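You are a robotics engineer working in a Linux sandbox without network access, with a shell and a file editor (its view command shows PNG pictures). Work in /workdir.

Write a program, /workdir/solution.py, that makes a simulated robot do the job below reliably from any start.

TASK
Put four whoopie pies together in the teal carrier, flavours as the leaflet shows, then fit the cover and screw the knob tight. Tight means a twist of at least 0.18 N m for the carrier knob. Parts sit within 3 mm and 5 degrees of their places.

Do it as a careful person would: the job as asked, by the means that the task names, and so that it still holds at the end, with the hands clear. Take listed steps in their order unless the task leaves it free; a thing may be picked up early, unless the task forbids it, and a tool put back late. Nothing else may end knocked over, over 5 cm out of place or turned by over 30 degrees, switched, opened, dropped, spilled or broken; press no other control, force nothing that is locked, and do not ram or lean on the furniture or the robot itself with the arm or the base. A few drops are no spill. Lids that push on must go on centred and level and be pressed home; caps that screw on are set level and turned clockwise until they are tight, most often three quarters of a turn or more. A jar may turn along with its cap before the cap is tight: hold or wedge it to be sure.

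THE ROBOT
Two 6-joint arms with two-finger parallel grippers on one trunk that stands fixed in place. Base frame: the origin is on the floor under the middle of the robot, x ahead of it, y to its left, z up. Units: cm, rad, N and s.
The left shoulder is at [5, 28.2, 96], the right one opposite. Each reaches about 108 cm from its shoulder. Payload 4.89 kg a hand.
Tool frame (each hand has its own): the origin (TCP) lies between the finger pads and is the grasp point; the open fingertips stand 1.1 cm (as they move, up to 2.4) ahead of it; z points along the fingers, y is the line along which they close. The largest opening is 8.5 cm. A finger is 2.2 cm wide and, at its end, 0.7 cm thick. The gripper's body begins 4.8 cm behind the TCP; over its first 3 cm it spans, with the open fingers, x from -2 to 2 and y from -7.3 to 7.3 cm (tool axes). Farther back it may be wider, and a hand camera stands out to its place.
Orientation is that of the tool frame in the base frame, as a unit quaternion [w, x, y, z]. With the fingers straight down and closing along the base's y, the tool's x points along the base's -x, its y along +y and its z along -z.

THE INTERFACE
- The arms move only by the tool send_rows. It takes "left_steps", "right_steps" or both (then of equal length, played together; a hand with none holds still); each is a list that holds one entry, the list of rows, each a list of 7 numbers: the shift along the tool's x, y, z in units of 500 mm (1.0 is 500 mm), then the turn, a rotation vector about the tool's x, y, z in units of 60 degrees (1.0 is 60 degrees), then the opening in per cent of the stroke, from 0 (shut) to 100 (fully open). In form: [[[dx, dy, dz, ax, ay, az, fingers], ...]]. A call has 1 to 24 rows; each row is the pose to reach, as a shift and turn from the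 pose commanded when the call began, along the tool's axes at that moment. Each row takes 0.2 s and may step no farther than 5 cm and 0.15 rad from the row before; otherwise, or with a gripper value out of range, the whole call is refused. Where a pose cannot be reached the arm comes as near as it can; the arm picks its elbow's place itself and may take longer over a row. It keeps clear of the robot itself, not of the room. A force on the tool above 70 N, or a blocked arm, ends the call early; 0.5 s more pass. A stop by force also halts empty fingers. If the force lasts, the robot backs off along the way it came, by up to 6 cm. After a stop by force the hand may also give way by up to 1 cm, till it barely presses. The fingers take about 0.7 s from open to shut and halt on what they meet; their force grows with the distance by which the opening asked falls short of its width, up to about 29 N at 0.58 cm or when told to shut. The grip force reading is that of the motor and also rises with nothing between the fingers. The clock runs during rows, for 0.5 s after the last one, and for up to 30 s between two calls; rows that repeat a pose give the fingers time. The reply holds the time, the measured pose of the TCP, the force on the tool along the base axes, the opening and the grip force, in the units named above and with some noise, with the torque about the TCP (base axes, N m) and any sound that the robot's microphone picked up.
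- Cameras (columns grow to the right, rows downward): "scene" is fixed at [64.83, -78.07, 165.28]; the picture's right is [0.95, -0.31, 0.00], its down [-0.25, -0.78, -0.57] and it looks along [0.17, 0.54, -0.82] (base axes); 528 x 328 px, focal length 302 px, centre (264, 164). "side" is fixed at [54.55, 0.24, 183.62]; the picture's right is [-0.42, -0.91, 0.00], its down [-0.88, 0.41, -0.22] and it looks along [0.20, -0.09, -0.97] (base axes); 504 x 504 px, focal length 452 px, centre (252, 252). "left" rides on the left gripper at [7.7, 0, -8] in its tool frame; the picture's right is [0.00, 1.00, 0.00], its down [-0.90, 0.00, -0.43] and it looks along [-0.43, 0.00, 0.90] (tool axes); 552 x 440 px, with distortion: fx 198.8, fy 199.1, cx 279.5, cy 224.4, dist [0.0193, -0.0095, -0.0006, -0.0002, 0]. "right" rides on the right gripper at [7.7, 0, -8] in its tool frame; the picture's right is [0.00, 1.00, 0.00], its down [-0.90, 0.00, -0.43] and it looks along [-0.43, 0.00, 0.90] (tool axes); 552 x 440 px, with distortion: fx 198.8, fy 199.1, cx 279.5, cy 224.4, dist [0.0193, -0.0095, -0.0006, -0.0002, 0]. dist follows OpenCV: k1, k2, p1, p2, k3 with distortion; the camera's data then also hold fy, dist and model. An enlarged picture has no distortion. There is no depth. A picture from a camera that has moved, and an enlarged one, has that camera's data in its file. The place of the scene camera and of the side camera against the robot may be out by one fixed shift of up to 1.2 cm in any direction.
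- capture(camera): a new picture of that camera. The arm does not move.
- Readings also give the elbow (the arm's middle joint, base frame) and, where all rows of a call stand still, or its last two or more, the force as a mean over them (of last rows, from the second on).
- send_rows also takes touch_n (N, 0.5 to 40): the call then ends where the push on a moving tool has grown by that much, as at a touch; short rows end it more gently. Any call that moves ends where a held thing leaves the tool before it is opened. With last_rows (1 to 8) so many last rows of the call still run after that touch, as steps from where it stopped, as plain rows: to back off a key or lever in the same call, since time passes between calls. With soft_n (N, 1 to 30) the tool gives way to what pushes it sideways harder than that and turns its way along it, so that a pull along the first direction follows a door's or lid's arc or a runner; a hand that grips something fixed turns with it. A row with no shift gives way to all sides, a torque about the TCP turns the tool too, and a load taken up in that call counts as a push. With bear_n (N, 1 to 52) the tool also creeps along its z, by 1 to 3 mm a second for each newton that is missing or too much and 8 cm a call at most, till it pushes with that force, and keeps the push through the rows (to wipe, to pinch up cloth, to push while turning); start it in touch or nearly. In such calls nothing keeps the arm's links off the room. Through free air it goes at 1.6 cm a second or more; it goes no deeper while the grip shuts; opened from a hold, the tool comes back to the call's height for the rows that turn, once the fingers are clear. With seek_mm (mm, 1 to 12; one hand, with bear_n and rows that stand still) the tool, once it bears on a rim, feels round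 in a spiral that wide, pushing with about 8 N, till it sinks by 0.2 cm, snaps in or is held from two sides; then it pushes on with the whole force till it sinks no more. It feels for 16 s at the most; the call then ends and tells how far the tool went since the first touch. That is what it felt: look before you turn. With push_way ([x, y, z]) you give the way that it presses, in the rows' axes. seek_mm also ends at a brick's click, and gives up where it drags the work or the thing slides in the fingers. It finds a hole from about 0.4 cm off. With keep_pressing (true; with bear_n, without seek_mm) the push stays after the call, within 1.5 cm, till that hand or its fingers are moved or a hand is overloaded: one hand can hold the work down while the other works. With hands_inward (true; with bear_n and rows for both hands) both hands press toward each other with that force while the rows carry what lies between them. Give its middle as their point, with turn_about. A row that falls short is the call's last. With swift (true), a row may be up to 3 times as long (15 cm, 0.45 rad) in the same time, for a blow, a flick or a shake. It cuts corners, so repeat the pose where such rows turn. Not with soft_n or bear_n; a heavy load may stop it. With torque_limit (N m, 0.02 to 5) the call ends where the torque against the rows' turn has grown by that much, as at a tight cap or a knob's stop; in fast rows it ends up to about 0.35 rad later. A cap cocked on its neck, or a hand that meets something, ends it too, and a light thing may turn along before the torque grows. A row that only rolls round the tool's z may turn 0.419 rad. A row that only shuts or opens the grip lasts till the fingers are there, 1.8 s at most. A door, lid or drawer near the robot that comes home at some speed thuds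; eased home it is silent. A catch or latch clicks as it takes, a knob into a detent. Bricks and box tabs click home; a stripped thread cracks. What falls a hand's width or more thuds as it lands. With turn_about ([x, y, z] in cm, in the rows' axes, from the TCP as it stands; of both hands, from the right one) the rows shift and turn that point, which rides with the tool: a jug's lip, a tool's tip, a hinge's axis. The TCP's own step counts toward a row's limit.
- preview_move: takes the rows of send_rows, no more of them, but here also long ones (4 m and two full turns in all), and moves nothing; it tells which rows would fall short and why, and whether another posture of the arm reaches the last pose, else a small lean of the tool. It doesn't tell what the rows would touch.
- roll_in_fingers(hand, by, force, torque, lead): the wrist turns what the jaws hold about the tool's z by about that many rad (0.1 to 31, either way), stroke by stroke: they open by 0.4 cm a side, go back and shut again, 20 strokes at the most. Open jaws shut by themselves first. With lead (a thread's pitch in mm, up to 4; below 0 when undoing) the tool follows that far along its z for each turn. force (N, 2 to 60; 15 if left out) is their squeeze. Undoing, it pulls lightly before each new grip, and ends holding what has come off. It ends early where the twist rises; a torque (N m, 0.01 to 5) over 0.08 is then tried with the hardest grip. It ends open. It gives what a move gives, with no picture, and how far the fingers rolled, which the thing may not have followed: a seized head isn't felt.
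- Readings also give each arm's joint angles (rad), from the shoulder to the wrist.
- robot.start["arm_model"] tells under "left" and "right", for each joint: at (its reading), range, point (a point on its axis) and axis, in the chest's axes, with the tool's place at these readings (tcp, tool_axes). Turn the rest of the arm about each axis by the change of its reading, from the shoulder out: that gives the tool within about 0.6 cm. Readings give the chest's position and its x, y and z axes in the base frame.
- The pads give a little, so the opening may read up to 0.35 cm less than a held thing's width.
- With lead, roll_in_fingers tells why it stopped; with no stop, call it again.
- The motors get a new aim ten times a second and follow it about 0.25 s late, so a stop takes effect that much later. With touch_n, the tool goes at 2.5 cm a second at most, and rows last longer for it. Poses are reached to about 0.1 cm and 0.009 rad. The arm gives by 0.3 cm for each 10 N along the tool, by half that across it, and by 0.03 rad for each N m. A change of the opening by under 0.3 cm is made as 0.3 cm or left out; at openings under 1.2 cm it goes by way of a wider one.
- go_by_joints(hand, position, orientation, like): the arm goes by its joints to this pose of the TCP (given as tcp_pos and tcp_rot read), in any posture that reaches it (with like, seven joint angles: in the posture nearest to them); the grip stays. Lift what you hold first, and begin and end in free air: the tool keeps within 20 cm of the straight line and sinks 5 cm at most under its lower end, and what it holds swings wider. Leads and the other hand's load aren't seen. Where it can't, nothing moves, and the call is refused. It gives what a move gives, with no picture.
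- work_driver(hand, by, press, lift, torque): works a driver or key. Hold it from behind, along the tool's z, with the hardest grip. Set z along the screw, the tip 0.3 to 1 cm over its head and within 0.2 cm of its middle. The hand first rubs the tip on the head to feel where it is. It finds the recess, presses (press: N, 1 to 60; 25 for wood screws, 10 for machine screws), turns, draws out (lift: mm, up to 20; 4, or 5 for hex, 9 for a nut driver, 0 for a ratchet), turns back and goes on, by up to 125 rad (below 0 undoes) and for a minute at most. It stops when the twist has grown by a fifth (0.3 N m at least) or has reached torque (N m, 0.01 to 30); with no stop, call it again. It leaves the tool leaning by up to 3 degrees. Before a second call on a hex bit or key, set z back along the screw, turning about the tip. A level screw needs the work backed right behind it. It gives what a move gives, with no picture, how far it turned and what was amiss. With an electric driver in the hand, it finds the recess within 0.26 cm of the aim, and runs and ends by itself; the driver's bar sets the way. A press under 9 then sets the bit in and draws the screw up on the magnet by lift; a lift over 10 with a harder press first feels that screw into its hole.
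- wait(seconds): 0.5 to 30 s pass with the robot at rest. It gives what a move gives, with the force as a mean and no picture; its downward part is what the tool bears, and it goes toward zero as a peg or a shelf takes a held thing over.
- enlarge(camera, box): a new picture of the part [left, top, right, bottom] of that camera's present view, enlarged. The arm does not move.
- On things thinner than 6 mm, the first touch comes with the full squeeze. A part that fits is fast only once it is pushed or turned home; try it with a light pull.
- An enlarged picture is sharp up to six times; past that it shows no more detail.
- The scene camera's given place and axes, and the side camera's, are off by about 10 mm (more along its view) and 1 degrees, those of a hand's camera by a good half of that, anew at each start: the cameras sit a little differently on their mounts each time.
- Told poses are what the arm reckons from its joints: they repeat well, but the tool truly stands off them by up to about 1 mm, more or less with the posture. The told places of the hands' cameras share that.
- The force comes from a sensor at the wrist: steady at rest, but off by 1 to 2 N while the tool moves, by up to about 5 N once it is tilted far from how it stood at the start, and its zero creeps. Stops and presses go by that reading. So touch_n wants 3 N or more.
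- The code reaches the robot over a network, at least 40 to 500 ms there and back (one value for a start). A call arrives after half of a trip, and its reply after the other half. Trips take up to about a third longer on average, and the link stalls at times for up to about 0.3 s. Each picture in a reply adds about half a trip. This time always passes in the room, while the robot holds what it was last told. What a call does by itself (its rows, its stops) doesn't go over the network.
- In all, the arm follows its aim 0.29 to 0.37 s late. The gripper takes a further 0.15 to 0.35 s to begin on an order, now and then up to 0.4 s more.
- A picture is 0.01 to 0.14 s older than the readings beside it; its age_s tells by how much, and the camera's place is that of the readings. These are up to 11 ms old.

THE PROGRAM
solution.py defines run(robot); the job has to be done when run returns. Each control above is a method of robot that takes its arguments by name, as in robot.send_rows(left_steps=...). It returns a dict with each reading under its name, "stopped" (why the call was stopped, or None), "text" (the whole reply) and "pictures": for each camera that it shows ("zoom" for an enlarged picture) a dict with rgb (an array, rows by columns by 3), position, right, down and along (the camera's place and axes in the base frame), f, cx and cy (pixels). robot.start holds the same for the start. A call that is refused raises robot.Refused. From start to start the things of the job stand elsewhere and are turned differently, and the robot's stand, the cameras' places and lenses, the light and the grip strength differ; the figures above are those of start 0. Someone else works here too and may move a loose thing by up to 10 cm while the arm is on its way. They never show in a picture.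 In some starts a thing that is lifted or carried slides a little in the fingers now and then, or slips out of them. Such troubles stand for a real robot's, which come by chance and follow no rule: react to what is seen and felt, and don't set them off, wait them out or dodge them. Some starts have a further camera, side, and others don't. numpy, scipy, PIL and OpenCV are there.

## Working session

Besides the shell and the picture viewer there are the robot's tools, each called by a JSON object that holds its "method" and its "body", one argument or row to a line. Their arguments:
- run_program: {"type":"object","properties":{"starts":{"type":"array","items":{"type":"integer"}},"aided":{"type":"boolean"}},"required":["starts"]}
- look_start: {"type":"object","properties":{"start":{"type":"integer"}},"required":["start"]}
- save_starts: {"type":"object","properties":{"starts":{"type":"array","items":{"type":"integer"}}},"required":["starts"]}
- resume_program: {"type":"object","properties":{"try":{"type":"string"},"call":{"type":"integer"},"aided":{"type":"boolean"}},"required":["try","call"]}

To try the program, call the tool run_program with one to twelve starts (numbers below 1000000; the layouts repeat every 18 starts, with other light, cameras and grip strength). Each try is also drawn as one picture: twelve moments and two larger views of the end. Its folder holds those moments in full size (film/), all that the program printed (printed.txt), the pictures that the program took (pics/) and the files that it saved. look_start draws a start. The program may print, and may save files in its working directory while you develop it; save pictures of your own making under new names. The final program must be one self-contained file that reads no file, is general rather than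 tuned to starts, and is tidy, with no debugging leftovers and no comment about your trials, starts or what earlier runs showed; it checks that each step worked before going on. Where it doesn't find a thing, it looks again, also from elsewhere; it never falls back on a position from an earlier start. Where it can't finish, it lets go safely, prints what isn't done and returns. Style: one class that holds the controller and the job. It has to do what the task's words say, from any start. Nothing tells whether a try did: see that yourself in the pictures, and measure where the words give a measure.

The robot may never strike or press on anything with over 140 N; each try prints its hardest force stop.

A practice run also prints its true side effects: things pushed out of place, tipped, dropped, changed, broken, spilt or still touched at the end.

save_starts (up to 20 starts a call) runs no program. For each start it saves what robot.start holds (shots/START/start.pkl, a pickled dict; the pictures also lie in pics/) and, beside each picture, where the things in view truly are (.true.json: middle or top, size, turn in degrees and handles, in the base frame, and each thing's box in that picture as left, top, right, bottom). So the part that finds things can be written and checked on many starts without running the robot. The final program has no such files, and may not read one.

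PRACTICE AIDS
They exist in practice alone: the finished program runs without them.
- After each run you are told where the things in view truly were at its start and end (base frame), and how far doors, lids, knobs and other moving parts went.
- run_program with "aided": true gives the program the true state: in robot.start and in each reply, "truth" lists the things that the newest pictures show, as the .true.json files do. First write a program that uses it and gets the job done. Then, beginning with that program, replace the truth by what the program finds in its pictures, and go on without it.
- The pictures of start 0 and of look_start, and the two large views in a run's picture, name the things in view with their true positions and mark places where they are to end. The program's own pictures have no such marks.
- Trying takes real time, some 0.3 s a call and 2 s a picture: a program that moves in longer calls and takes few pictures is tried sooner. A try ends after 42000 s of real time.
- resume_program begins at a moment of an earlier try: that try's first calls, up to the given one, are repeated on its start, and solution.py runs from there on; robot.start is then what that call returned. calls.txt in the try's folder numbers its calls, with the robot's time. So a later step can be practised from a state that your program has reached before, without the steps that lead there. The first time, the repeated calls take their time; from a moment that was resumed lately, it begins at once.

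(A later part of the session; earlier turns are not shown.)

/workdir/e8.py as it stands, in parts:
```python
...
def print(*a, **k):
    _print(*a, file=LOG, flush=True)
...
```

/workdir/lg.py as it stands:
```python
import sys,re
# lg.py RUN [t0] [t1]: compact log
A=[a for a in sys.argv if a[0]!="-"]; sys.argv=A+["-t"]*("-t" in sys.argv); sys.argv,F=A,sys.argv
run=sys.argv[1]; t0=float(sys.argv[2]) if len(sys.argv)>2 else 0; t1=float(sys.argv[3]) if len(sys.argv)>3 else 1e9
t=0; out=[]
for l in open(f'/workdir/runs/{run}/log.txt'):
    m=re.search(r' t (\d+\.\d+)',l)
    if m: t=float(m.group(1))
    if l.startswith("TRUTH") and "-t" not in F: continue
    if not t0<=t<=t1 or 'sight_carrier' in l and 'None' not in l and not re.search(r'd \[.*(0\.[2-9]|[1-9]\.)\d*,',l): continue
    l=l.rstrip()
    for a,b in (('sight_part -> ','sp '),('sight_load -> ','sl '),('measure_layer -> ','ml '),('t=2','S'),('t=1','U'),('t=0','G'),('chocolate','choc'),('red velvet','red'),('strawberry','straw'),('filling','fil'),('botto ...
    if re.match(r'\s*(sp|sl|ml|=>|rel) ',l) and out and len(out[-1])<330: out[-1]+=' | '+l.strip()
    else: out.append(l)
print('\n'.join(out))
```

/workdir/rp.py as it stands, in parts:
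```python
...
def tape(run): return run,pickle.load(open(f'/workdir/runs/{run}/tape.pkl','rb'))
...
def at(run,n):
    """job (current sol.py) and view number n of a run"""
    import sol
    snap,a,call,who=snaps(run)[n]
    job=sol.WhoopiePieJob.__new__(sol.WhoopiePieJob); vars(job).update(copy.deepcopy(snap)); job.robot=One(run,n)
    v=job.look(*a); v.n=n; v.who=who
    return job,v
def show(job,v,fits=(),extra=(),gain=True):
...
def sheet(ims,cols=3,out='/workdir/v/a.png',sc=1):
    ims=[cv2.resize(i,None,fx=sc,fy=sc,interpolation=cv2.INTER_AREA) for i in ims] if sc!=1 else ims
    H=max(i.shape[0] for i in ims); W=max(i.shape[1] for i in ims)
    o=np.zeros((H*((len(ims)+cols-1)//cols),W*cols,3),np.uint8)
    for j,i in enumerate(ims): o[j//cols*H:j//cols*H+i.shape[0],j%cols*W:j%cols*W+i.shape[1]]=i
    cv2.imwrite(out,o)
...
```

```bash
cd /workdir && cat > q.py <<'EOF'
from rp import *
import sys
from scipy.spatial.transform import Rotation as R
for run,a,b in (('020_start20',486,503),('020_start21',530,546)):
    T=tape(run)[1]
    for i in range(a,b):
        name,kw,r=T[i]
        w,x,y,z=r['right_tcp_rot']; m=R.from_quat([x,y,z,w]).as_matrix()
        print(i,name,{k:v for k,v in kw.items() if k not in('hand',)},r['time_s'],'yaw %.2f'%np.degrees(np.arctan2(-m[0,1],m[1,1])),r['right_joint angles'][6],r['right_finger_gap'],r['right_ft_force'],r['right_torque'])
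    print(T[495 if '20'==run[-2:] else 537][2]['text'])
EOF
python3 q.py
```

```text
486 roll_in_fingers {'by': 31.0, 'force': 25.0, 'torque': 0.16, 'lead': 1.25} 910.8 yaw -139.51 2.648 4.89 [1.9, 0.3, 0.9] [-0.05, 0.28, 0.0]
487 roll_in_fingers {'by': 31.0, 'force': 25.0, 'torque': 0.16, 'lead': 1.25} 979.1 yaw -139.65 2.656 4.89 [0.5, 0.6, 0.9] [-0.1, 0.08, -0.01]
488 roll_in_fingers {'by': 31.0, 'force': 25.0, 'torque': 0.16, 'lead': 1.25} 1015.6 yaw -5.73 0.318 4.89 [0.6, 0.8, 1.1] [-0.11, 0.08, -0.02]
489 send_rows {'right_steps': 3} 1017.0 yaw -5.73 0.318 4.89 [0.7, 1.0, 1.2] [-0.13, 0.1, -0.01]
490 wait {'seconds': 0.5} 1018.1 yaw -5.73 0.318 4.89 [0.9, 0.8, 1.2] [-0.11, 0.12, -0.01]
491 send_rows {'right_steps': 6} 1020.0 yaw 19.92 -0.133 4.89 [0.4, 0.1, 1.0] [-0.01, 0.06, 0.0]
492 send_rows {'right_steps': 3} 1022.0 yaw 20.04 -0.136 3.33 [0.7, 0.9, 0.6] [-0.23, 0.09, -0.02]
493 wait {'seconds': 0.5} 1023.1 yaw 20.15 -0.138 3.33 [-0.1, -0.3, 1.0] [0.38, 0.13, -0.11]
494 send_rows {'right_steps': 8, 'bear_n': 15.0} 1025.4 yaw 20.39 -0.141 3.33 [-2.6, -0.7, 14.1] [-0.19, 0.15, 0.07]
495 send_rows {'right_steps': 24, 'bear_n': 15.0, 'torque_limit': 0.32} 1026.5 yaw 19.00 -0.117 3.33 [0.9, 0.7, 2.2] [-0.02, 0.21, -0.31]
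496 send_rows {'right_steps': 3} 1028.2 yaw 19.45 -0.126 4.81 [1.3, 0.6, 1.0] [-0.09, 0.2, -0.01]
497 wait {'seconds': 0.5} 1029.3 yaw 19.45 -0.126 4.81 [1.2, 0.6, 1.3] [-0.09, 0.19, -0.01]
498 send_rows {'right_steps': 3} 1031.1 yaw 19.45 -0.126 3.33 [1.3, 1.7, 1.4] [-0.38, 0.12, 0.12]
499 wait {'seconds': 0.5} 1032.2 yaw 19.45 -0.126 3.33 [1.2, 2.1, 1.2] [-0.38, 0.06, 0.14]
500 send_rows {'right_steps': 8, 'bear_n': 15.0} 1034.5 yaw 19.58 -0.127 3.33 [-1.7, -0.3, 15.4] [-0.39, 0.25, 0.08]
501 send_rows {'right_steps': 24, 'bear_n': 15.0, 'torque_limit': 0.32} 1035.6 yaw 18.53 -0.11 3.33 [1.0, 0.7, 2.7] [-0.09, 0.12, -0.37]
502 send_rows {'right_steps': 3} 1037.3 yaw 19.11 -0.119 4.76 [1.3, 0.5, 1.1] [-0.08, 0.19, -0.01]
time_s: 1026.5
left_tcp_pos: [61.97, 39.99, 95.92]
left_tcp_rot: [0.001, 0.001, 1.0, -0.001]
left_ft_force: [-0.1, 0.1, 0.1]
left_torque: [0.0, -0.03, -0.04]
left_finger_gap: 4.84
left_grip_force: 0.0
left_joint angles: [-0.206, 0.218, 0.0, 1.81, 2.03, 1.569, -0.208]
left_elbow: [15.2, 43.21, 137.48]
right_tcp_pos: [83.57, -11.46, 86.73]
right_tcp_rot: [0.001, -0.165, 0.986, -0.002]
right_ft_force: [0.9, 0.7, 2.2]
right_torque: [-0.02, 0.21, -0.31]
right_finger_gap: 3.33
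right_grip_force: 33.6
right_joint angles: [0.215, 0.942, 0.0, 0.888, 1.833, 1.574, -0.117]
right_elbow: [39.41, -33.99, 120.99]
right joints allow a turn about the tool's z of: [3.142, -2.793]
chest position: [-0.01, 0.01, 96.0]
chest axes: [[1.0, 0.0, 0.0001], [0.0, 1.0, 0.0], [-0.0001, 0.0, 1.0]]
stopped in row 3 (right hand): the torque grew by the amount asked; the commanded pose is now the measured one
530 roll_in_fingers {'by': 31.0, 'force': 25.0, 'torque': 0.16, 'lead': 1.25} 1246.5 yaw 42.56 -0.543 4.99 [0.0, -0.6, 0.4] [0.07, 0.0, 0.05]
531 send_rows {'right_steps': 3} 1248.1 yaw 42.56 -0.543 4.99 [0.1, -0.8, 0.4] [0.09, 0.01, 0.05]
532 wait {'seconds': 0.5} 1249.4 yaw 42.56 -0.543 4.99 [0.1, -0.5, 0.3] [0.05, 0.0, 0.04]
533 send_rows {'right_steps': 5} 1251.4 yaw 20.28 -0.154 4.99 [-0.1, -0.3, -0.1] [0.01, -0.03, 0.03]
534 send_rows {'right_steps': 3} 1253.7 yaw 20.28 -0.154 3.35 [1.9, -2.8, -0.4] [-0.06, -0.08, 0.0]
535 wait {'seconds': 0.5} 1255.0 yaw 20.28 -0.154 3.35 [0.0, -0.6, 0.2] [-0.29, -0.16, 0.11]
536 send_rows {'right_steps': 8, 'bear_n': 15.0} 1257.6 yaw 20.15 -0.152 3.35 [-3.1, -2.4, 16.2] [-0.14, 0.03, 0.0]
537 send_rows {'right_steps': 24, 'bear_n': 15.0, 'torque_limit': 0.32} 1260.1 yaw 12.40 -0.016 3.28 [0.6, -1.7, 0.2] [0.11, -0.02, -0.24]
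538 send_rows {'right_steps': 3} 1262.2 yaw 13.10 -0.028 4.81 [0.1, -0.2, -1.0] [-0.01, -0.01, 0.05]
539 wait {'seconds': 0.5} 1263.5 yaw 13.10 -0.028 4.81 [0.0, -0.1, -0.8] [-0.02, -0.03, 0.04]
540 send_rows {'right_steps': 3} 1265.1 yaw 20.04 -0.148 4.81 [0.1, -0.1, 0.0] [-0.01, -0.01, 0.05]
541 send_rows {'right_steps': 3} 1267.3 yaw 20.04 -0.147 3.35 [-0.7, 0.5, 3.0] [-0.11, -0.04, 0.15]
542 wait {'seconds': 0.5} 1268.6 yaw 20.04 -0.147 3.35 [0.7, -1.1, 1.7] [-0.14, -0.12, -0.03]
543 send_rows {'right_steps': 8, 'bear_n': 15.0} 1271.2 yaw 19.92 -0.147 3.35 [-2.3, -1.7, 13.5] [0.18, 0.15, -0.04]
544 send_rows {'right_steps': 24, 'bear_n': 15.0, 'torque_limit': 0.32} 1273.7 yaw 12.17 -0.012 3.28 [0.0, 0.3, 0.7] [0.04, -0.07, -0.24]
545 send_rows {'right_steps': 3} 1275.9 yaw 12.86 -0.023 4.81 [-0.1, -0.1, -0.7] [-0.03, -0.04, 0.04]
time_s: 1260.1
left_tcp_pos: [62.02, 40.04, 96.19]
left_tcp_rot: [0.001, 0.0, 1.0, 0.0]
left_ft_force: [0.2, -0.3, 0.5]
left_torque: [0.11, 0.0, 0.0]
left_finger_gap: 4.89
left_grip_force: 0.1
left_joint angles: [-0.206, 0.216, 0.0, 1.806, 2.023, 1.571, -0.206]
left_elbow: [15.11, 43.2, 137.53]
right_tcp_pos: [82.87, -12.73, 86.47]
right_tcp_rot: [0.004, -0.108, 0.994, 0.0]
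right_ft_force: [0.6, -1.7, 0.2]
right_torque: [0.11, -0.02, -0.24]
right_finger_gap: 3.28
right_grip_force: 20.9
right_joint angles: [0.201, 0.909, 0.0, 0.958, 1.876, 1.573, -0.016]
right_elbow: [38.7, -34.62, 122.1]
right joints allow a turn about the tool's z of: [2.967, -2.967]
chest position: [0.01, -0.0, 96.0]
chest axes: [[1.0, 0.0, 0.0], [0.0, 1.0, 0.0], [0.0, 0.0, 1.0]]
stopped in row 6 (right hand): the torque grew by the amount asked; the commanded pose is now the measured one
```

```bash
cd /workdir && python3 lg.py 020_start24 740 1000 | cut -c1-420; echo; python3 lg.py 020_start26 780 1100 | cut -c1-300 | head -50; echo; python3 lg.py 020_start33 500 700 | cut -c1-400 | head -40
```

```text
 inspect [3] t 759.80 | ml v105 3 = [-0.07,0.04] | => True
inspect t 759.80 | ml v106 0 = [-0.03,0.01] | ml v106 1 = [-0.04,-0.14] | ml v106 2 = [-0.1,0.03] | ml v106 3 = [-0.08,0.09] | => True
fit_cover t 763.40
 pick R <teal U cover [88.92,-53.68,0.4]> cover 0 t 763.40 | sp R <teal S cover [88.92,-53.66,0.4]> cover 13 = v107 | sp R <teal S cover [88.92,-53.64,0.4]> cover 5 = v108 | => True [0.07,0.0,8.87] 3.81 30.40 yaw-0 lean0 | sl v109 = True [0.05,0.0,8.87] 3.81 30.30 | sl v110 = True [0.01,-0.0,8.87] 3.81 30.90
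      ! call 474 t 798.10 stopped in row 3 (R hand): the force on the tool changed by as much as was asked; the   [90.24,-17.27,83.50] gap 3.81 30.60 F [-0.50,-0.40,1.10] T [0.15,-0.06,0]
      ~ move R [90.21,-17.29,9.17] None False calls 2 off [0.03,0.02,0.29] yaw-10 lean-0 lower | rel <cover teal [90.21,-17.28,0.59] S>
 cover_is_on -> = True
fit_knob t 807.50
 find_relay_spot -> <white U knob [87.76,27.92,0.4]> knob = [75.28,7.54,0.4]
 pick L <white U knob [87.76,27.92,0.4]> knob 0 t 814.60 | sp L <white S knob [87.74,27.95,0.4]> knob 13 = v113 | sp L <white S knob [87.8,27.97,0.4]> knob 5 = v114 | => True [0.0,-0.0,3.95] 3.27 17.90 yaw-0 lean-0
 put_down [75.28,7.54,0.4] t 834.60 | rel <knob white [75.29,7.51,0.5] S>
 recover t 848.90
 pick R <knob white [75.29,7.51,0.5] S> knob 0 t 848.90 | sp R <knob white [75.4,7.63,0.4] S> knob 13 = v115 | sp R <knob white [75.39,7.62,0.4] S> knob 5 = v116 | => True [0.01,0.0,4.02] 3.27 17.90 yaw0 lean0 | sl v117 = True [0.04,-0.0,4.02] 3.27 18.20 | sl v118 = True [0.03,-0.0,4.02] 3.27 17.60
      ! call 525 t 886.20 stopped in row 11 (R hand): the force on the tool changed by as much as was asked; the  [90.14,-17.22,87.16] gap 3.27 17.90 F [-0.10,-0.40,0.30] T [0.06,-0.03,0.01]
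      ~ move R [90.14,-17.23,12.82] None False calls 1 off [-0.0,0.01,0.3] yaw-0 lean0 lower
      ! call 526 t 888   [90.14,-17.22,87.16] gap 3.27 18.10 F [-1.20,-0.80,5.10] T [0.06,-0.01,0.03]
 tighten t 888
      ! call 527 t 959.50   [90.09,-17.22,86.93] gap 4.89 0.20 F [-0.30,-0.10,-0.40] T [0.02,-0.01,0] 18.15

 pick L <choc U top [75.22,34.24,0.4]> top 0 t 780.10 | sp L <choc S top [75.25,34.23,0.4]> top 13 = v102 | sp L <choc S top [75.29,34.23,0.4]> top 5 = v103 | => True [0.01,-0.0,2.36] 5.05 1.10 yaw0 lean0
 put_down [73.45,17.34,0.4] t 797.20
   squeezes -> L = False | sl v104 = False
      ~ move L [73.47,17.34,5.76] yaw-0 lean-0 False calls 6 off [0.7,6.56,-0.1] yaw0 lean-0 carry_over
 recover t 804.10
  survey 0 t 806.10
   inspect t 806.10 | ml v105 0 = [0.0,-0.0] | ml v105 1 = [-0.0,0.0] | ml v105 2 = [-0.07,0.05] | ml v105 3 = [-0.07,-0.01] | => True
  survey -> = None <teal U cover [87.65,-48.78,0.4]>
   <white U knob [92.33,32.07,0.4]>
   <choc U top [74.91,31.87,0.4]> {'R': np.float32(0.12621088),'L': np.float32(0.079919316)} [85.0,-10.65]
 find_relay_spot -> <choc U top [74.91,31.87,0.4]> top = [73.2,17.34,0.4]
 pick L <choc U top [74.91,31.87,0.4]> top 0 t 834.30 | sp L <choc S top [74.95,31.84,0.4]> top 13 = v113 | sp L <choc S top [74.99,31.85,0.4]> top 5 = v114 | => True [0.0,0.0,2.28] 5.05 1.30 yaw-0 lean0
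 put_down [73.2,17.34,0.4] t 852.90 | rel <top choc [73.15,17.39,0.38] S>
 recover t 865.90
 pick R <top choc [73.15,17.39,0.38] S> top 0 t 865.90 | sp R <top choc [73.12,17.37,0.4] S> top 13 = v115 | sp R <top choc [73.17,17.38,0.4] S> top 5 = v116 | sl v117 = True [-0.01,0.0,2.35] 5.05 0.20 | sl v118 = True [-0.0,0.0,2.35] 5.05 0.20 | => True [-0.0,0.0,2.35] 5.05 0.20 yaw-0 lean0 | sl v1
 sl v120 = True [-0.0,0.0,2.35] 5.05 0.90 | rel <top choc [80.95,-6.23,4.57] S>
 inspect [3] t 908.10 | ml v121 3 = [-0.11,-0.02] | => True
inspect t 908.10 | ml v122 0 = [0.0,-0.0] | ml v122 1 = [0.0,0.0] | ml v122 2 = [-0.07,0.05] | ml v122 3 = [-0.13,-0.0] | => True
fit_cover t 910.30
 pick R <teal U cover [87.65,-48.78,0.4]> cover 0 t 910.30 | sp R <teal S cover [87.65,-48.77,0.4]> cover 13 = v123 | sp R <teal S cover [87.64,-48.76,0.4]> cover 5 = v124 | => True [-0.03,-0.0,8.9] 3.80 33.10 yaw0 lean-0 | sl v125 = True [-0.01,0.0,8.9] 3.80 32.80 | sl v126 = True [-0.06,-0.0,8.9] 
      ! call 563 t 944.60 stopped in row 24 (R hand): the force on the tool changed by as much as was asked; the  [85.03,-10.62,83.48] gap 3.80 33.40 F [-1,-0.20,1.50] T [0.12,-0.12,0]
      ~ move R [84.97,-10.63,9.2] None False calls 1 off [0.06,0.01,0.3] yaw-5 lean0 lower | rel <cover teal [85.11,-10.59,0.6] S>
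 cover_is_on -> = True
fit_knob t 950.60
 find_relay_spot -> <white U knob [92.33,32.07,0.4]> knob = [73.2,17.34,0.4]
 pick L <white U knob [92.33,32.07,0.4]> knob 0 t 957.50 | sp L <white S knob [92.27,32.06,0.4]> knob 13 = v129 | sp L <white S knob [92.32,32.08,0.4]> knob 5 = v130 | => True [-0.02,-0.0,4.0] 3.34 20 yaw-0 lean-0
 put_down [73.2,17.34,0.4] t 975.80 | rel <knob white [73.18,17.31,0.41] S>
 recover t 989
 find_relay_spot -> <knob white [73.18,17.31,0.41] S> knob = [80.45,16.59,0.4]
 pick L <knob white [73.18,17.31,0.41] S> knob 0 t 990.70 | sp L <knob white [73.13,17.49,0.4] S> knob 13 = v132 | sp L <knob white [73.2,17.47,0.4] S> knob 5 = v133 | => True [0.04,0.0,3.94] 3.34 20.60 yaw0 lean0
 put_down [80.45,16.59,0.4] t 1008.80 | rel <knob white [80.43,16.67,0.42] S>
 recover t 1021
 find_relay_spot -> <knob white [80.43,16.67,0.42] S> knob = [73.2,17.34,0.4]
 pick L <knob white [80.43,16.67,0.42] S> knob 0 t 1022.80 | sp L <knob white [80.35,16.79,0.4] S> knob 13 = v135 | sp L <knob white [80.41,16.81,0.4] S> knob 5 = v136 | => True [0.0,0.0,3.97] 3.31 19.40 yaw0 lean0
 put_down [73.2,17.34,0.4] t 1040.10 | rel <knob white [73.19,17.27,0.41] S>
 recover t 1052
 find_relay_spot -> <knob white [73.19,17.27,0.41] S> knob = [80.45,16.59,0.4]
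 pick L <knob white [73.19,17.27,0.41] S> knob 0 t 1053.80 | sp L <knob white [73.2,17.47,0.4] S> knob 13 = v138 | sp L <knob white [73.3,17.5,0.4] S> knob 5 = v139 | => True [-0.0,0.0,4.03] 3.27 20.40 yaw-0 lean-0
 put_down [80.45,16.59,0.4] t 1071.10 | rel <knob white [80.53,16.58,0.4] S>
 recover t 1083.20
 find_relay_spot -> <knob white [80.53,16.58,0.4] S> knob = [73.2,17.34,0.4]
 pick L <knob white [80.53,16.58,0.4] S> knob 0 t 1085 | sp L <knob white [80.44,16.72,0.4] S> knob 13 = v141 | sp L <knob white [80.52,16.71,0.4] S> knob 5 = v142 | => True [-0.03,0.0,4.02] 3.27 17.10 yaw0 lean0

 put_down [73.28,5.61,0.4] t 504.20
   squeezes -> L = False | sl v72 = False
      ~ move L [73.32,5.61,6.75] yaw-0 lean-0 False calls 6 off [0.69,0.47,0.03] yaw0 lean0 carry_over
 recover t 512.80
  survey 0 t 514.80
   inspect t 514.80 | ml v73 0 = [-0.04,0.01] | ml v73 1 = [-0.07,0.03] | ml v73 2 = [-0.06,-0.01] | ml v73 3 = [-0.07,0.03] | => True
  survey -> = None <teal U cover [77.92,-47.13,0.4]>
   <vanilla U top [90.19,7.16,0.4]>
   <choc U top [71.0,22.29,0.4]>
   <choc U top [80.59,14.77,0.4]>
   <white U knob [88.06,24.28,0.4]> {'R': np.float32(0.044515625),'L': np.float32(0.085104145)} [81.7,-13.29]
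 survey 0 t 541
  inspect t 541 | ml v80 0 = [-0.04,0.01] | ml v80 1 = [-0.07,0.02] | ml v80 2 = [-0.06,-0.0] | ml v80 3 = [-0.07,0.02] | => True
 survey -> = None <teal U cover [77.94,-47.12,0.4]>
   <vanilla U top [90.18,7.17,0.4]>
   <choc U top [71.02,22.29,0.4]>
   <choc U top [80.59,14.77,0.4]>
   <white U knob [88.06,24.28,0.4]> {'R': np.float32(0.044515625),'L': np.float32(0.085104145)} [81.72,-13.28]
 survey 1 t 571.20
  inspect t 571.20 | ml v87 0 = [-0.05,0.01] | ml v87 1 = [-0.06,0.02] | ml v87 2 = [-0.06,-0.0] | ml v87 3 = [-0.07,0.03] | => True
 survey -> = None <teal U cover [77.94,-47.12,0.4]>
   <vanilla U top [90.18,7.17,0.4]>
   <choc U top [71.05,22.29,0.4]>
   <choc U top [80.59,14.77,0.4]>
   <white U knob [88.06,24.28,0.4]> {'R': np.float32(0.044515625),'L': np.float32(0.085104145)} [81.69,-13.3]
 survey 2 t 598.90
  inspect t 598.90 | ml v94 0 = [-0.04,0.01] | ml v94 1 = [-0.06,0.02] | ml v94 2 = [-0.07,-0.01] | ml v94 3 = [-0.06,0.02] | => True
 survey -> = None <teal U cover [77.93,-47.1,0.4]>
   <vanilla U top [90.16,7.18,0.4]>
   <choc U top [71.05,22.29,0.4]>
   <choc U top [80.59,14.77,0.4]>
   <white U knob [88.05,24.34,0.4]> {'R': np.float32(0.044515625),'L': np.float32(0.085104145)} [81.67,-13.28]
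END t 637.90 calls 353 pics 100 real 808.16
```

```bash
cd /workdir && python3 lg.py 020_start24 888 1200 -t | cut -c1-250; cat > q.py <<'EOF'
from rp import *
ims=[]
for n in (111,117):
    j,v=at('020_start24',n); ims.append(show(j,v))
j,v=at('020_start33',78); ims.append(show(j,v))
j,v=at('020_start33',79); ims.append(show(j,v))
sheet(ims,2,sc=.9)
EOF
python3 q.py; ls runs/020_start24/film
```

```text
      ! call 526 t 888   [90.14,-17.22,87.16] gap 3.27 18.10 F [-1.20,-0.80,5.10] T [0.06,-0.01,0.03]
 tighten t 888
      ! call 527 t 959.50   [90.09,-17.22,86.93] gap 4.89 0.20 F [-0.30,-0.10,-0.40] T [0.02,-0.01,0] 18.15
      ! call 528 t 1028.80   [89.95,-17.23,86.65] gap 4.89 0 F [0.10,-0.30,-0.20] T [0.03,0.01,0.01] 15.71
      ! call 529 t 1067 the twist at the wrist rose to the torque asked for  [90.01,-17.29,86.62] gap 4.89 0.10 F [0,-0.20,-0.60] T [0.02,0.03,-0.01] 3.93
      ! call 535 t 1076.50   [89.98,-17.29,86.66] gap 3.27 30.70 F [-2.70,-1,14.20] T [-0.28,0,0.08]
      ! call 536 t 1077.80 stopped in row 3 (R hand): the torque grew by the amount asked; the commanded pose is   [89.98,-17.29,86.66] gap 3.27 31.20 F [-0.70,-0.60,2.10] T [0.22,0.15,-0.31]
  twist -> = -0.39
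      ! call 542 t 1087   [89.99,-17.28,86.59] gap 3.33 30.50 F [-3.40,-1,16.60] T [0.06,0.21,-0.05]
      ! call 543 t 1088.10 stopped in row 3 (R hand): the torque grew by the amount asked; the commanded pose is   [90.01,-17.26,86.57] gap 3.27 30.60 F [0.70,-1.40,0.20] T [0.04,0.09,-0.35]
  twist -> = -0.30
      ! call 549 t 1097.30   [90.01,-17.28,86.57] gap 3.33 30.60 F [-2.10,-0.90,14.20] T [0.20,0.18,-0.01]
      ! call 550 t 1098.50 stopped in row 3 (R hand): the torque grew by the amount asked; the commanded pose is   [90.01,-17.27,86.55] gap 3.27 30.70 F [0.90,-0.30,0.20] T [-0.02,-0.14,-0.34]
  twist -> = -0.33
      ! call 555 t 1106.50   [90,-17.26,86.55] gap 3.27 30.80 F [-2.80,-1.30,15.10] T [0.23,0.22,-0.03]
      ! call 556 t 1107.50 stopped in row 3 (R hand): the torque grew by the amount asked; the commanded pose is   [90,-17.25,86.54] gap 3.27 31 F [-0.10,-1.90,1.50] T [0.02,0.06,-0.36]
  twist -> = -0.33
      ! call 562 t 1116.90   [90.04,-17.23,86.51] gap 3.27 31 F [-3.30,-0.60,15.10] T [-0.17,0.01,0]
      ! call 563 t 1118 stopped in row 3 (R hand): the torque grew by the amount asked; the commanded pose is   [90.06,-17.22,86.49] gap 3.27 31 F [-0.20,1,0.50] T [-0.26,-0.14,-0.36]
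  twist -> = -0.36
      ! call 568 t 1126.10   [90.05,-17.21,86.49] gap 3.27 30.80 F [-2.40,-1.50,14.60] T [0.22,0.21,-0.06]
      ! call 569 t 1127.10 stopped in row 3 (R hand): the torque grew by the amount asked; the commanded pose is   [90.05,-17.20,86.48] gap 3.27 30.90 F [0.10,-0.90,1.70] T [0.38,0.19,-0.34]
  twist -> = -0.28
END t 1135.90 calls 574 pics 118 real 1547.78
TRUTH carrier [90.1,-17.3,78.8] -11 mine [90.11,-17.26] -9.85
TRUTH vanilla cake c well 1 [-0.87,-0.16] foot 75.10 tilt 173
TRUTH red cak well 0 [-0.63,-0.54] foot 75.10 tilt 171
TRUTH choc cake well 3 [-0.74,-0.27] foot 75.10 tilt 172
TRUTH choc cake well 2 [-0.06,0.17] foot 74.60 tilt 161
TRUTH mint fil well 2 [-2.76,-1.03] foot 74.70 tilt 37
TRUTH choc cake well 2 [-4.56,-2.03] foot 74.70 tilt 37
TRUTH marshmallow fi well 3 [-0.64,-0.27] foot 76.90 tilt 8
TRUTH marshmallow fi well 0 [0.07,-0.54] foot 76.80 tilt 9
TRUTH straw fil well 1 [-0.87,-0.26] foot 76.90 tilt 7
TRUTH carrier cover well 4 [0.0] foot 74.60 tilt 0
TRUTH red cak well 0 [0.67,-0.34] foot 77.90 tilt 9
TRUTH choc cake well 3 [-0.24,-0.17] foot 78.10 tilt 8
TRUTH vanilla cake c well 1 [-0.67,-0.36] foot 78.20 tilt 7
TRUTH carrier knob well 4 [0.0] foot 82.40 tilt 0
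00_0s.png
01_47s.png
02_98s.png
03_139s.png
04_194s.png
05_272s.png
06_377s.png
07_523s.png
08_717s.png
09_840s.png
10_1029s.png
11_1136s.png
```

View /workdir/v/a.png

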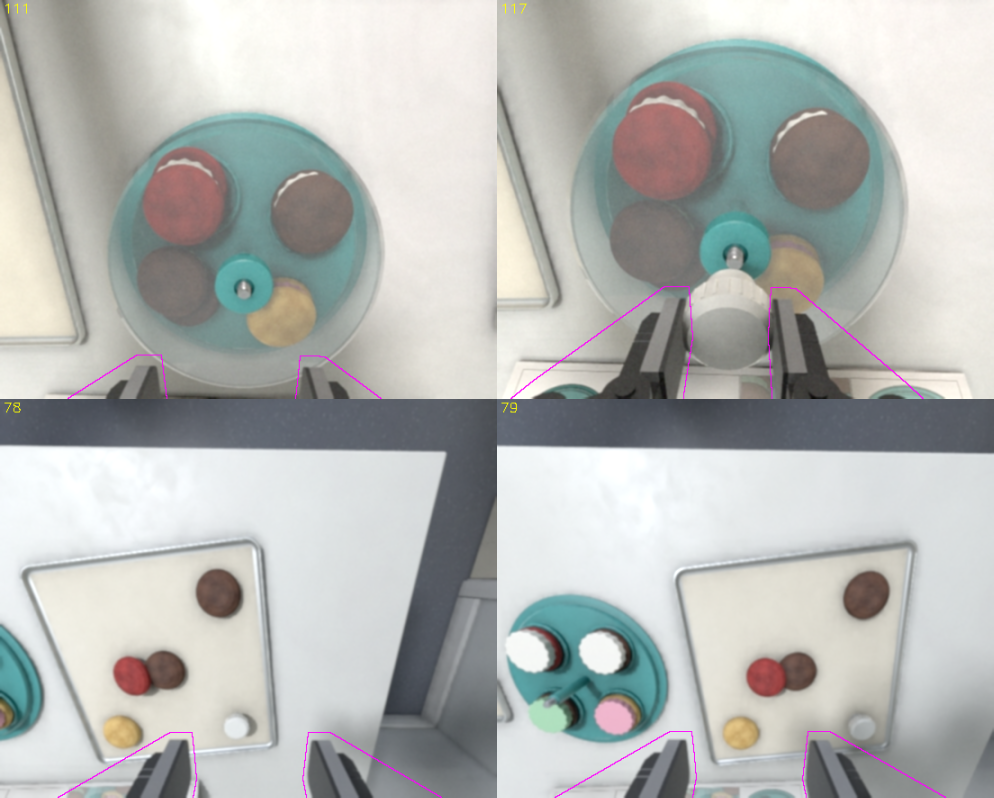

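```bash
cd /workdir && cat > q.py <<'EOF'
from rp import *
ims=[]
for n in (106,109,110,111):
    j,v=at('020_start24',n); ims.append(show(j,v))
sheet(ims,2,sc=1)
from scipy.spatial.transform import Rotation as R
T=tape('020_start24')[1]
for i in range(455,482):
    name,kw,r=T[i]
    if 'right_tcp_pos' not in r: print(i,name); continue
    w,x,y,z=r['right_tcp_rot']; m=R.from_quat([x,y,z,w]).as_matrix()
    print(i,name,{k:v for k,v in kw.items() if k not in('hand',)},r['time_s'],r['right_tcp_pos'],'yaw %.1f'%np.degrees(np.arctan2(-m[0,1],m[1,1])),r['right_finger_gap'],r['right_ft_force'],r['right_torque'],r.get('heard'),(r.get('stopped') or '')[:40])
EOF
python3 q.py
```

```text
455 enlarge
456 send_rows {'right_steps': 12} 766.7 [88.92, -53.67, 88.36] yaw 0.2 5.43 [-0.1, 0.0, 0.1] [-0.01, 0.04, 0.0] None 
457 send_rows {'right_steps': 3} 768.1 [88.91, -53.67, 88.57] yaw -0.3 5.43 [0.0, -0.1, -0.2] [0.01, 0.05, 0.0] None 
458 enlarge
459 send_rows {'right_steps': 8, 'touch_n': 3.0} 770.6 [88.92, -53.64, 85.8] yaw -0.3 5.43 [-0.5, -0.5, 0.2] [0.06, -0.05, -0.01] None 
460 enlarge
461 send_rows {'right_steps': 12, 'touch_n': 3.0} 773.9 [88.91, -53.65, 83.28] yaw -0.3 5.43 [-0.2, -0.2, 0.0] [0.04, -0.01, 0.0] None 
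462 send_rows {'right_steps': 3} 776.5 [88.97, -53.67, 83.31] yaw -0.3 3.81 [-0.2, -0.8, 0.2] [0.14, -0.12, -0.02] None 
463 wait {'seconds': 0.5} 777.5 [88.97, -53.67, 83.31] yaw -0.3 3.81 [-0.5, -0.5, -0.1] [0.02, 0.03, -0.02] None 
464 send_rows {'right_steps': 4} 779.0 [88.98, -53.64, 85.82] yaw -0.3 3.81 [-0.3, -0.4, -2.2] [0.06, -0.05, -0.01] None 
465 send_rows {'right_steps': 6} 781.0 [89.0, -53.66, 93.5] yaw -0.3 3.81 [-0.5, -0.5, -2.1] [0.07, -0.05, -0.01] None 
466 send_rows {'right_steps': 12} 784.1 [90.11, -17.22, 93.51] yaw -9.8 3.81 [-0.2, -0.7, -2.1] [0.1, -0.03, 0.01] None 
467 send_rows {'right_steps': 3} 785.5 [90.2, -17.35, 93.48] yaw -9.9 3.81 [-0.3, -0.8, -1.9] [0.12, -0.04, 0.0] None 
468 enlarge
469 send_rows {'right_steps': 3} 787.2 [90.25, -17.31, 93.52] yaw -9.9 3.81 [-0.5, -0.7, -1.9] [0.11, -0.07, 0.0] None 
470 send_rows {'right_steps': 10, 'touch_n': 3.0} 790.0 [90.32, -17.24, 89.82] yaw -9.9 3.81 [-0.1, -0.2, -1.9] [0.04, -0.01, -0.01] None 
471 enlarge
472 send_rows {'right_steps': 3} 791.4 [90.15, -17.29, 89.76] yaw -9.9 3.81 [-0.1, -0.5, -1.7] [0.08, 0.0, -0.02] None 
473 send_rows {'right_steps': 24, 'touch_n': 6.0} 797.0 [90.24, -17.27, 83.5] yaw -9.9 3.81 [-0.5, -0.3, 3.8] [0.07, 0.01, 0.03] None 
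474 send_rows {'right_steps': 3, 'touch_n': 6.0} 798.1 [90.24, -17.27, 83.5] yaw -9.9 3.81 [-0.5, -0.4, 1.1] [0.15, -0.06, 0.0] None stopped in row 3 (right hand): the force
475 send_rows {'right_steps': 3} 800.5 [90.33, -17.22, 84.05] yaw -9.9 5.43 [-0.2, -0.3, -0.3] [0.05, -0.01, 0.0] None 
476 wait {'seconds': 0.5} 801.5 [90.33, -17.22, 84.06] yaw -9.9 5.43 [-0.4, -0.4, -0.2] [0.06, -0.04, 0.0] None 
477 send_rows {'right_steps': 5} 803.3 [90.24, -17.29, 87.86] yaw -9.9 5.43 [-0.6, -0.5, -0.4] [0.06, -0.05, -0.02] None 
478 send_rows {'right_steps': 3} 804.6 [90.34, -17.21, 88.43] yaw -9.9 5.43 [-0.1, -0.5, -0.3] [0.06, 0.02, -0.03] None 
479 send_rows {'right_steps': 4} 806.1 [90.16, -17.92, 93.97] yaw 0.1 5.43 [0.0, -0.8, -0.2] [0.13, 0.01, -0.01] None 
480 send_rows {'right_steps': 3} 807.5 [90.22, -17.83, 94.07] yaw 0.1 5.43 [-0.2, -0.6, -0.2] [0.11, -0.02, -0.01] None 
481 enlarge
```

View /workdir/v/a.png

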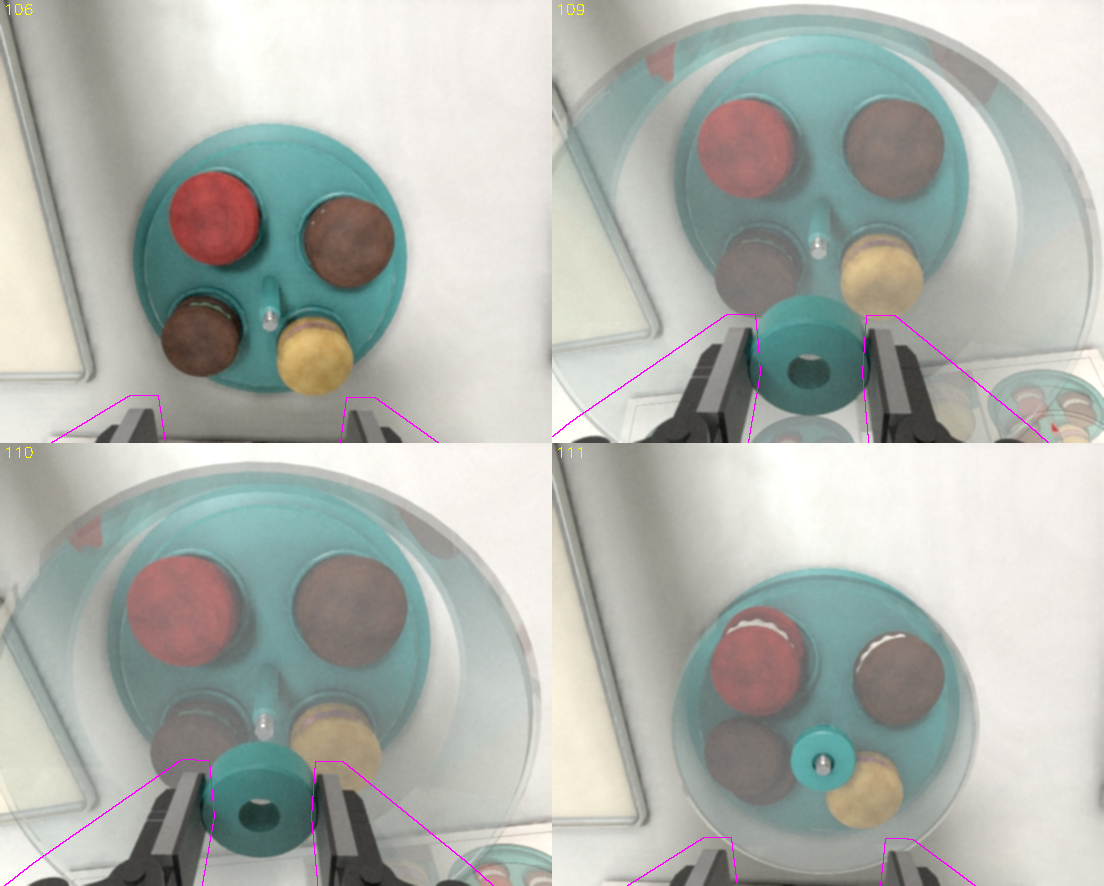

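```bash
cd /workdir && cat > q.py <<'EOF'
from rp import *
import re
for s in (20,21,22,23,24,26,27,28,32,36,37):
    run='020_start%d'%s
    L=open(f'runs/{run}/log.txt').read(); L=L[L.index('fit_cover t'):L.index('fit_knob t')]
    ms=re.findall(r'! call (\d+)',L)
    print(s,ms)
    if not ms: print(L[-400:]); continue
    n=int(ms[0]); T=tape(run)[1]
    for i in range(n-1,n+3):
        name,kw,r=T[i]
        if 'right_tcp_pos' in r: print('   ',i,name[:4],kw.get('right_steps'),r['time_s'],r['right_tcp_pos'],r['right_finger_gap'],r['right_ft_force'],r['right_torque'],(r.get('stopped') or '')[:18],(r.get('stopped') or '')[85:] if s in(24,26) else '')
EOF
python3 q.py
```

```text
20 ['440']
    439 send 3 753.8 [83.58, -11.42, 89.99] 3.72 [0.5, 0.9, -1.7] [-0.12, 0.07, -0.01]  
    440 send 24 759.4 [83.59, -11.45, 83.62] 3.72 [1.2, 0.8, 0.6] [-0.15, 0.07, 0.03] stopped in row 24  
    441 send 3 761.1 [83.59, -11.45, 83.62] 5.36 [1.3, 0.3, 0.8] [-0.03, 0.19, -0.01]  
    442 wait None 762.3 [83.59, -11.46, 83.62] 5.36 [1.0, 0.2, 1.1] [-0.02, 0.14, -0.02]  
21 ['478']
    477 send 3 959.7 [82.68, -12.79, 89.73] 3.77 [-0.2, -0.3, -1.5] [0.03, -0.03, 0.04]  
    478 send 24 965.5 [82.79, -12.85, 83.4] 3.77 [-0.9, 0.4, 0.0] [-0.02, -0.08, 0.04] stopped in row 24  
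    479 send 3 967.8 [82.79, -12.85, 83.4] 5.43 [-0.2, 0.0, 0.2] [0.0, -0.03, 0.04]  
    480 wait None 969.1 [82.79, -12.85, 83.4] 5.43 [0.0, -0.3, -0.1] [0.04, -0.01, 0.05]  
22 ['478']
    477 send 24 850.2 [88.04, -12.22, 83.54] 3.8 [0.9, 0.7, 4.2] [-0.11, -0.12, 0.03]  
    478 send 3 851.4 [88.04, -12.22, 83.54] 3.8 [-0.6, 0.3, 1.6] [-0.05, -0.07, 0.01] stopped in row 3 ( 
    479 send 3 853.2 [88.03, -12.22, 83.54] 5.44 [-1.1, 0.4, 0.5] [-0.06, -0.14, 0.01]  
    480 wait None 854.3 [88.03, -12.22, 83.54] 5.44 [-1.1, 0.2, 0.5] [-0.02, -0.14, 0.02]  
23 ['447']
    446 send 3 745.4 [81.07, -13.72, 89.87] 3.77 [0.6, 0.2, -0.8] [-0.04, 0.09, 0.02]  
    447 send 24 750.8 [81.07, -13.64, 83.61] 3.77 [0.3, 0.5, 1.2] [0.02, 0.04, 0.03] stopped in row 24  
    448 send 3 752.6 [81.07, -13.64, 83.61] 5.4 [0.3, 0.3, 1.2] [-0.05, 0.06, 0.03]  
    449 wait None 753.6 [81.07, -13.64, 83.61] 5.4 [0.5, 0.9, 1.1] [-0.15, 0.09, 0.02]  
24 ['474']
    473 send 24 797.0 [90.24, -17.27, 83.5] 3.81 [-0.5, -0.3, 3.8] [0.07, 0.01, 0.03]  
    474 send 3 798.1 [90.24, -17.27, 83.5] 3.81 [-0.5, -0.4, 1.1] [0.15, -0.06, 0.0] stopped in row 3 (  the commanded pose now lies on the row's line, as far along as the tool got
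    475 send 3 800.5 [90.33, -17.22, 84.05] 5.43 [-0.2, -0.3, -0.3] [0.05, -0.01, 0.0]  
    476 wait None 801.5 [90.33, -17.22, 84.06] 5.43 [-0.4, -0.4, -0.2] [0.06, -0.04, 0.0]  
26 ['563']
    562 send 3 938.9 [85.0, -10.66, 89.77] 3.8 [-0.2, -0.2, -1.6] [0.08, -0.07, -0.01]  
    563 send 24 944.6 [85.03, -10.62, 83.48] 3.8 [-1.0, -0.2, 1.5] [0.12, -0.12, 0.0] stopped in row 24  ; the commanded pose now lies on the row's line, as far along as the tool got
    564 send 3 946.3 [85.03, -10.61, 83.48] 5.43 [-0.7, -0.2, 0.4] [0.07, -0.12, 0.0]  
    565 wait None 947.4 [85.03, -10.62, 83.49] 5.43 [-0.6, -0.1, 0.6] [0.07, -0.12, -0.01]  
27 ['498']
    497 send 3 823.5 [78.4, -11.95, 89.95] 3.8 [1.1, 0.2, -2.4] [-0.01, 0.12, 0.01]  
    498 send 24 829.0 [78.43, -12.05, 83.59] 3.8 [1.2, 0.7, -0.1] [-0.19, 0.12, 0.02] stopped in row 24  
    499 send 3 830.7 [78.43, -12.05, 83.59] 5.45 [0.8, 0.4, 0.2] [-0.04, 0.11, 0.01]  
    500 wait None 831.8 [78.43, -12.05, 83.59] 5.45 [0.8, 0.3, 0.0] [-0.02, 0.11, 0.01]  
28 ['456']
    455 send 3 785.3 [79.8, -16.3, 89.92] 3.81 [-0.6, -0.3, -1.0] [0.04, -0.07, 0.03]  
    456 send 24 790.9 [79.72, -16.41, 83.62] 3.81 [0.0, -0.7, 1.4] [0.15, 0.12, 0.02] stopped in row 24  
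    457 send 3 792.9 [79.72, -16.41, 83.62] 5.44 [-0.2, -0.5, 0.6] [0.07, 0.0, 0.03]  
    458 wait None 794.0 [79.72, -16.41, 83.62] 5.44 [0.0, -0.3, 0.7] [0.05, 0.02, 0.03]  
32 ['416']
    415 send 3 794.4 [77.05, -14.47, 89.83] 3.8 [0.5, -0.2, -1.8] [0.04, 0.09, 0.04]  
    416 send 24 800.3 [77.12, -14.42, 83.49] 3.8 [0.5, -1.0, 0.6] [-0.16, 0.02, 0.05] stopped in row 24  
    417 send 3 802.2 [77.12, -14.42, 83.49] 5.45 [0.2, -0.4, 0.4] [0.06, 0.05, 0.03]  
    418 wait None 803.5 [77.12, -14.42, 83.49] 5.45 [0.4, -0.4, 0.5] [0.07, 0.08, 0.04]  
36 ['486']
    485 send 3 984.4 [88.2, -14.32, 89.89] 3.69 [-0.4, 0.7, -1.1] [-0.1, -0.04, 0.0]  
    486 send 24 990.2 [88.22, -14.31, 83.55] 3.69 [-0.2, 0.9, 1.2] [0.02, -0.02, 0.02] stopped in row 24  
    487 send 3 992.3 [88.22, -14.31, 83.55] 5.43 [-0.2, 1.0, 0.9] [-0.15, -0.02, 0.0]  
    488 wait None 993.6 [88.22, -14.31, 83.55] 5.43 [-0.3, 0.8, 1.1] [-0.11, -0.04, -0.01]  
37 ['565']
    564 send 3 966.4 [84.9, -7.69, 89.9] 3.76 [0.4, -0.2, -1.2] [0.06, 0.05, 0.05]  
    565 send 24 972.0 [84.81, -7.6, 83.6] 3.76 [1.2, -1.4, 0.7] [-0.09, 0.02, 0.04] stopped in row 24  
    566 send 3 973.9 [84.81, -7.6, 83.6] 5.39 [0.4, -0.2, 0.3] [0.06, 0.03, 0.03]  
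    567 wait None 974.9 [84.81, -7.6, 83.6] 5.39 [0.5, -0.6, 0.3] [0.11, 0.05, 0.03]  
```

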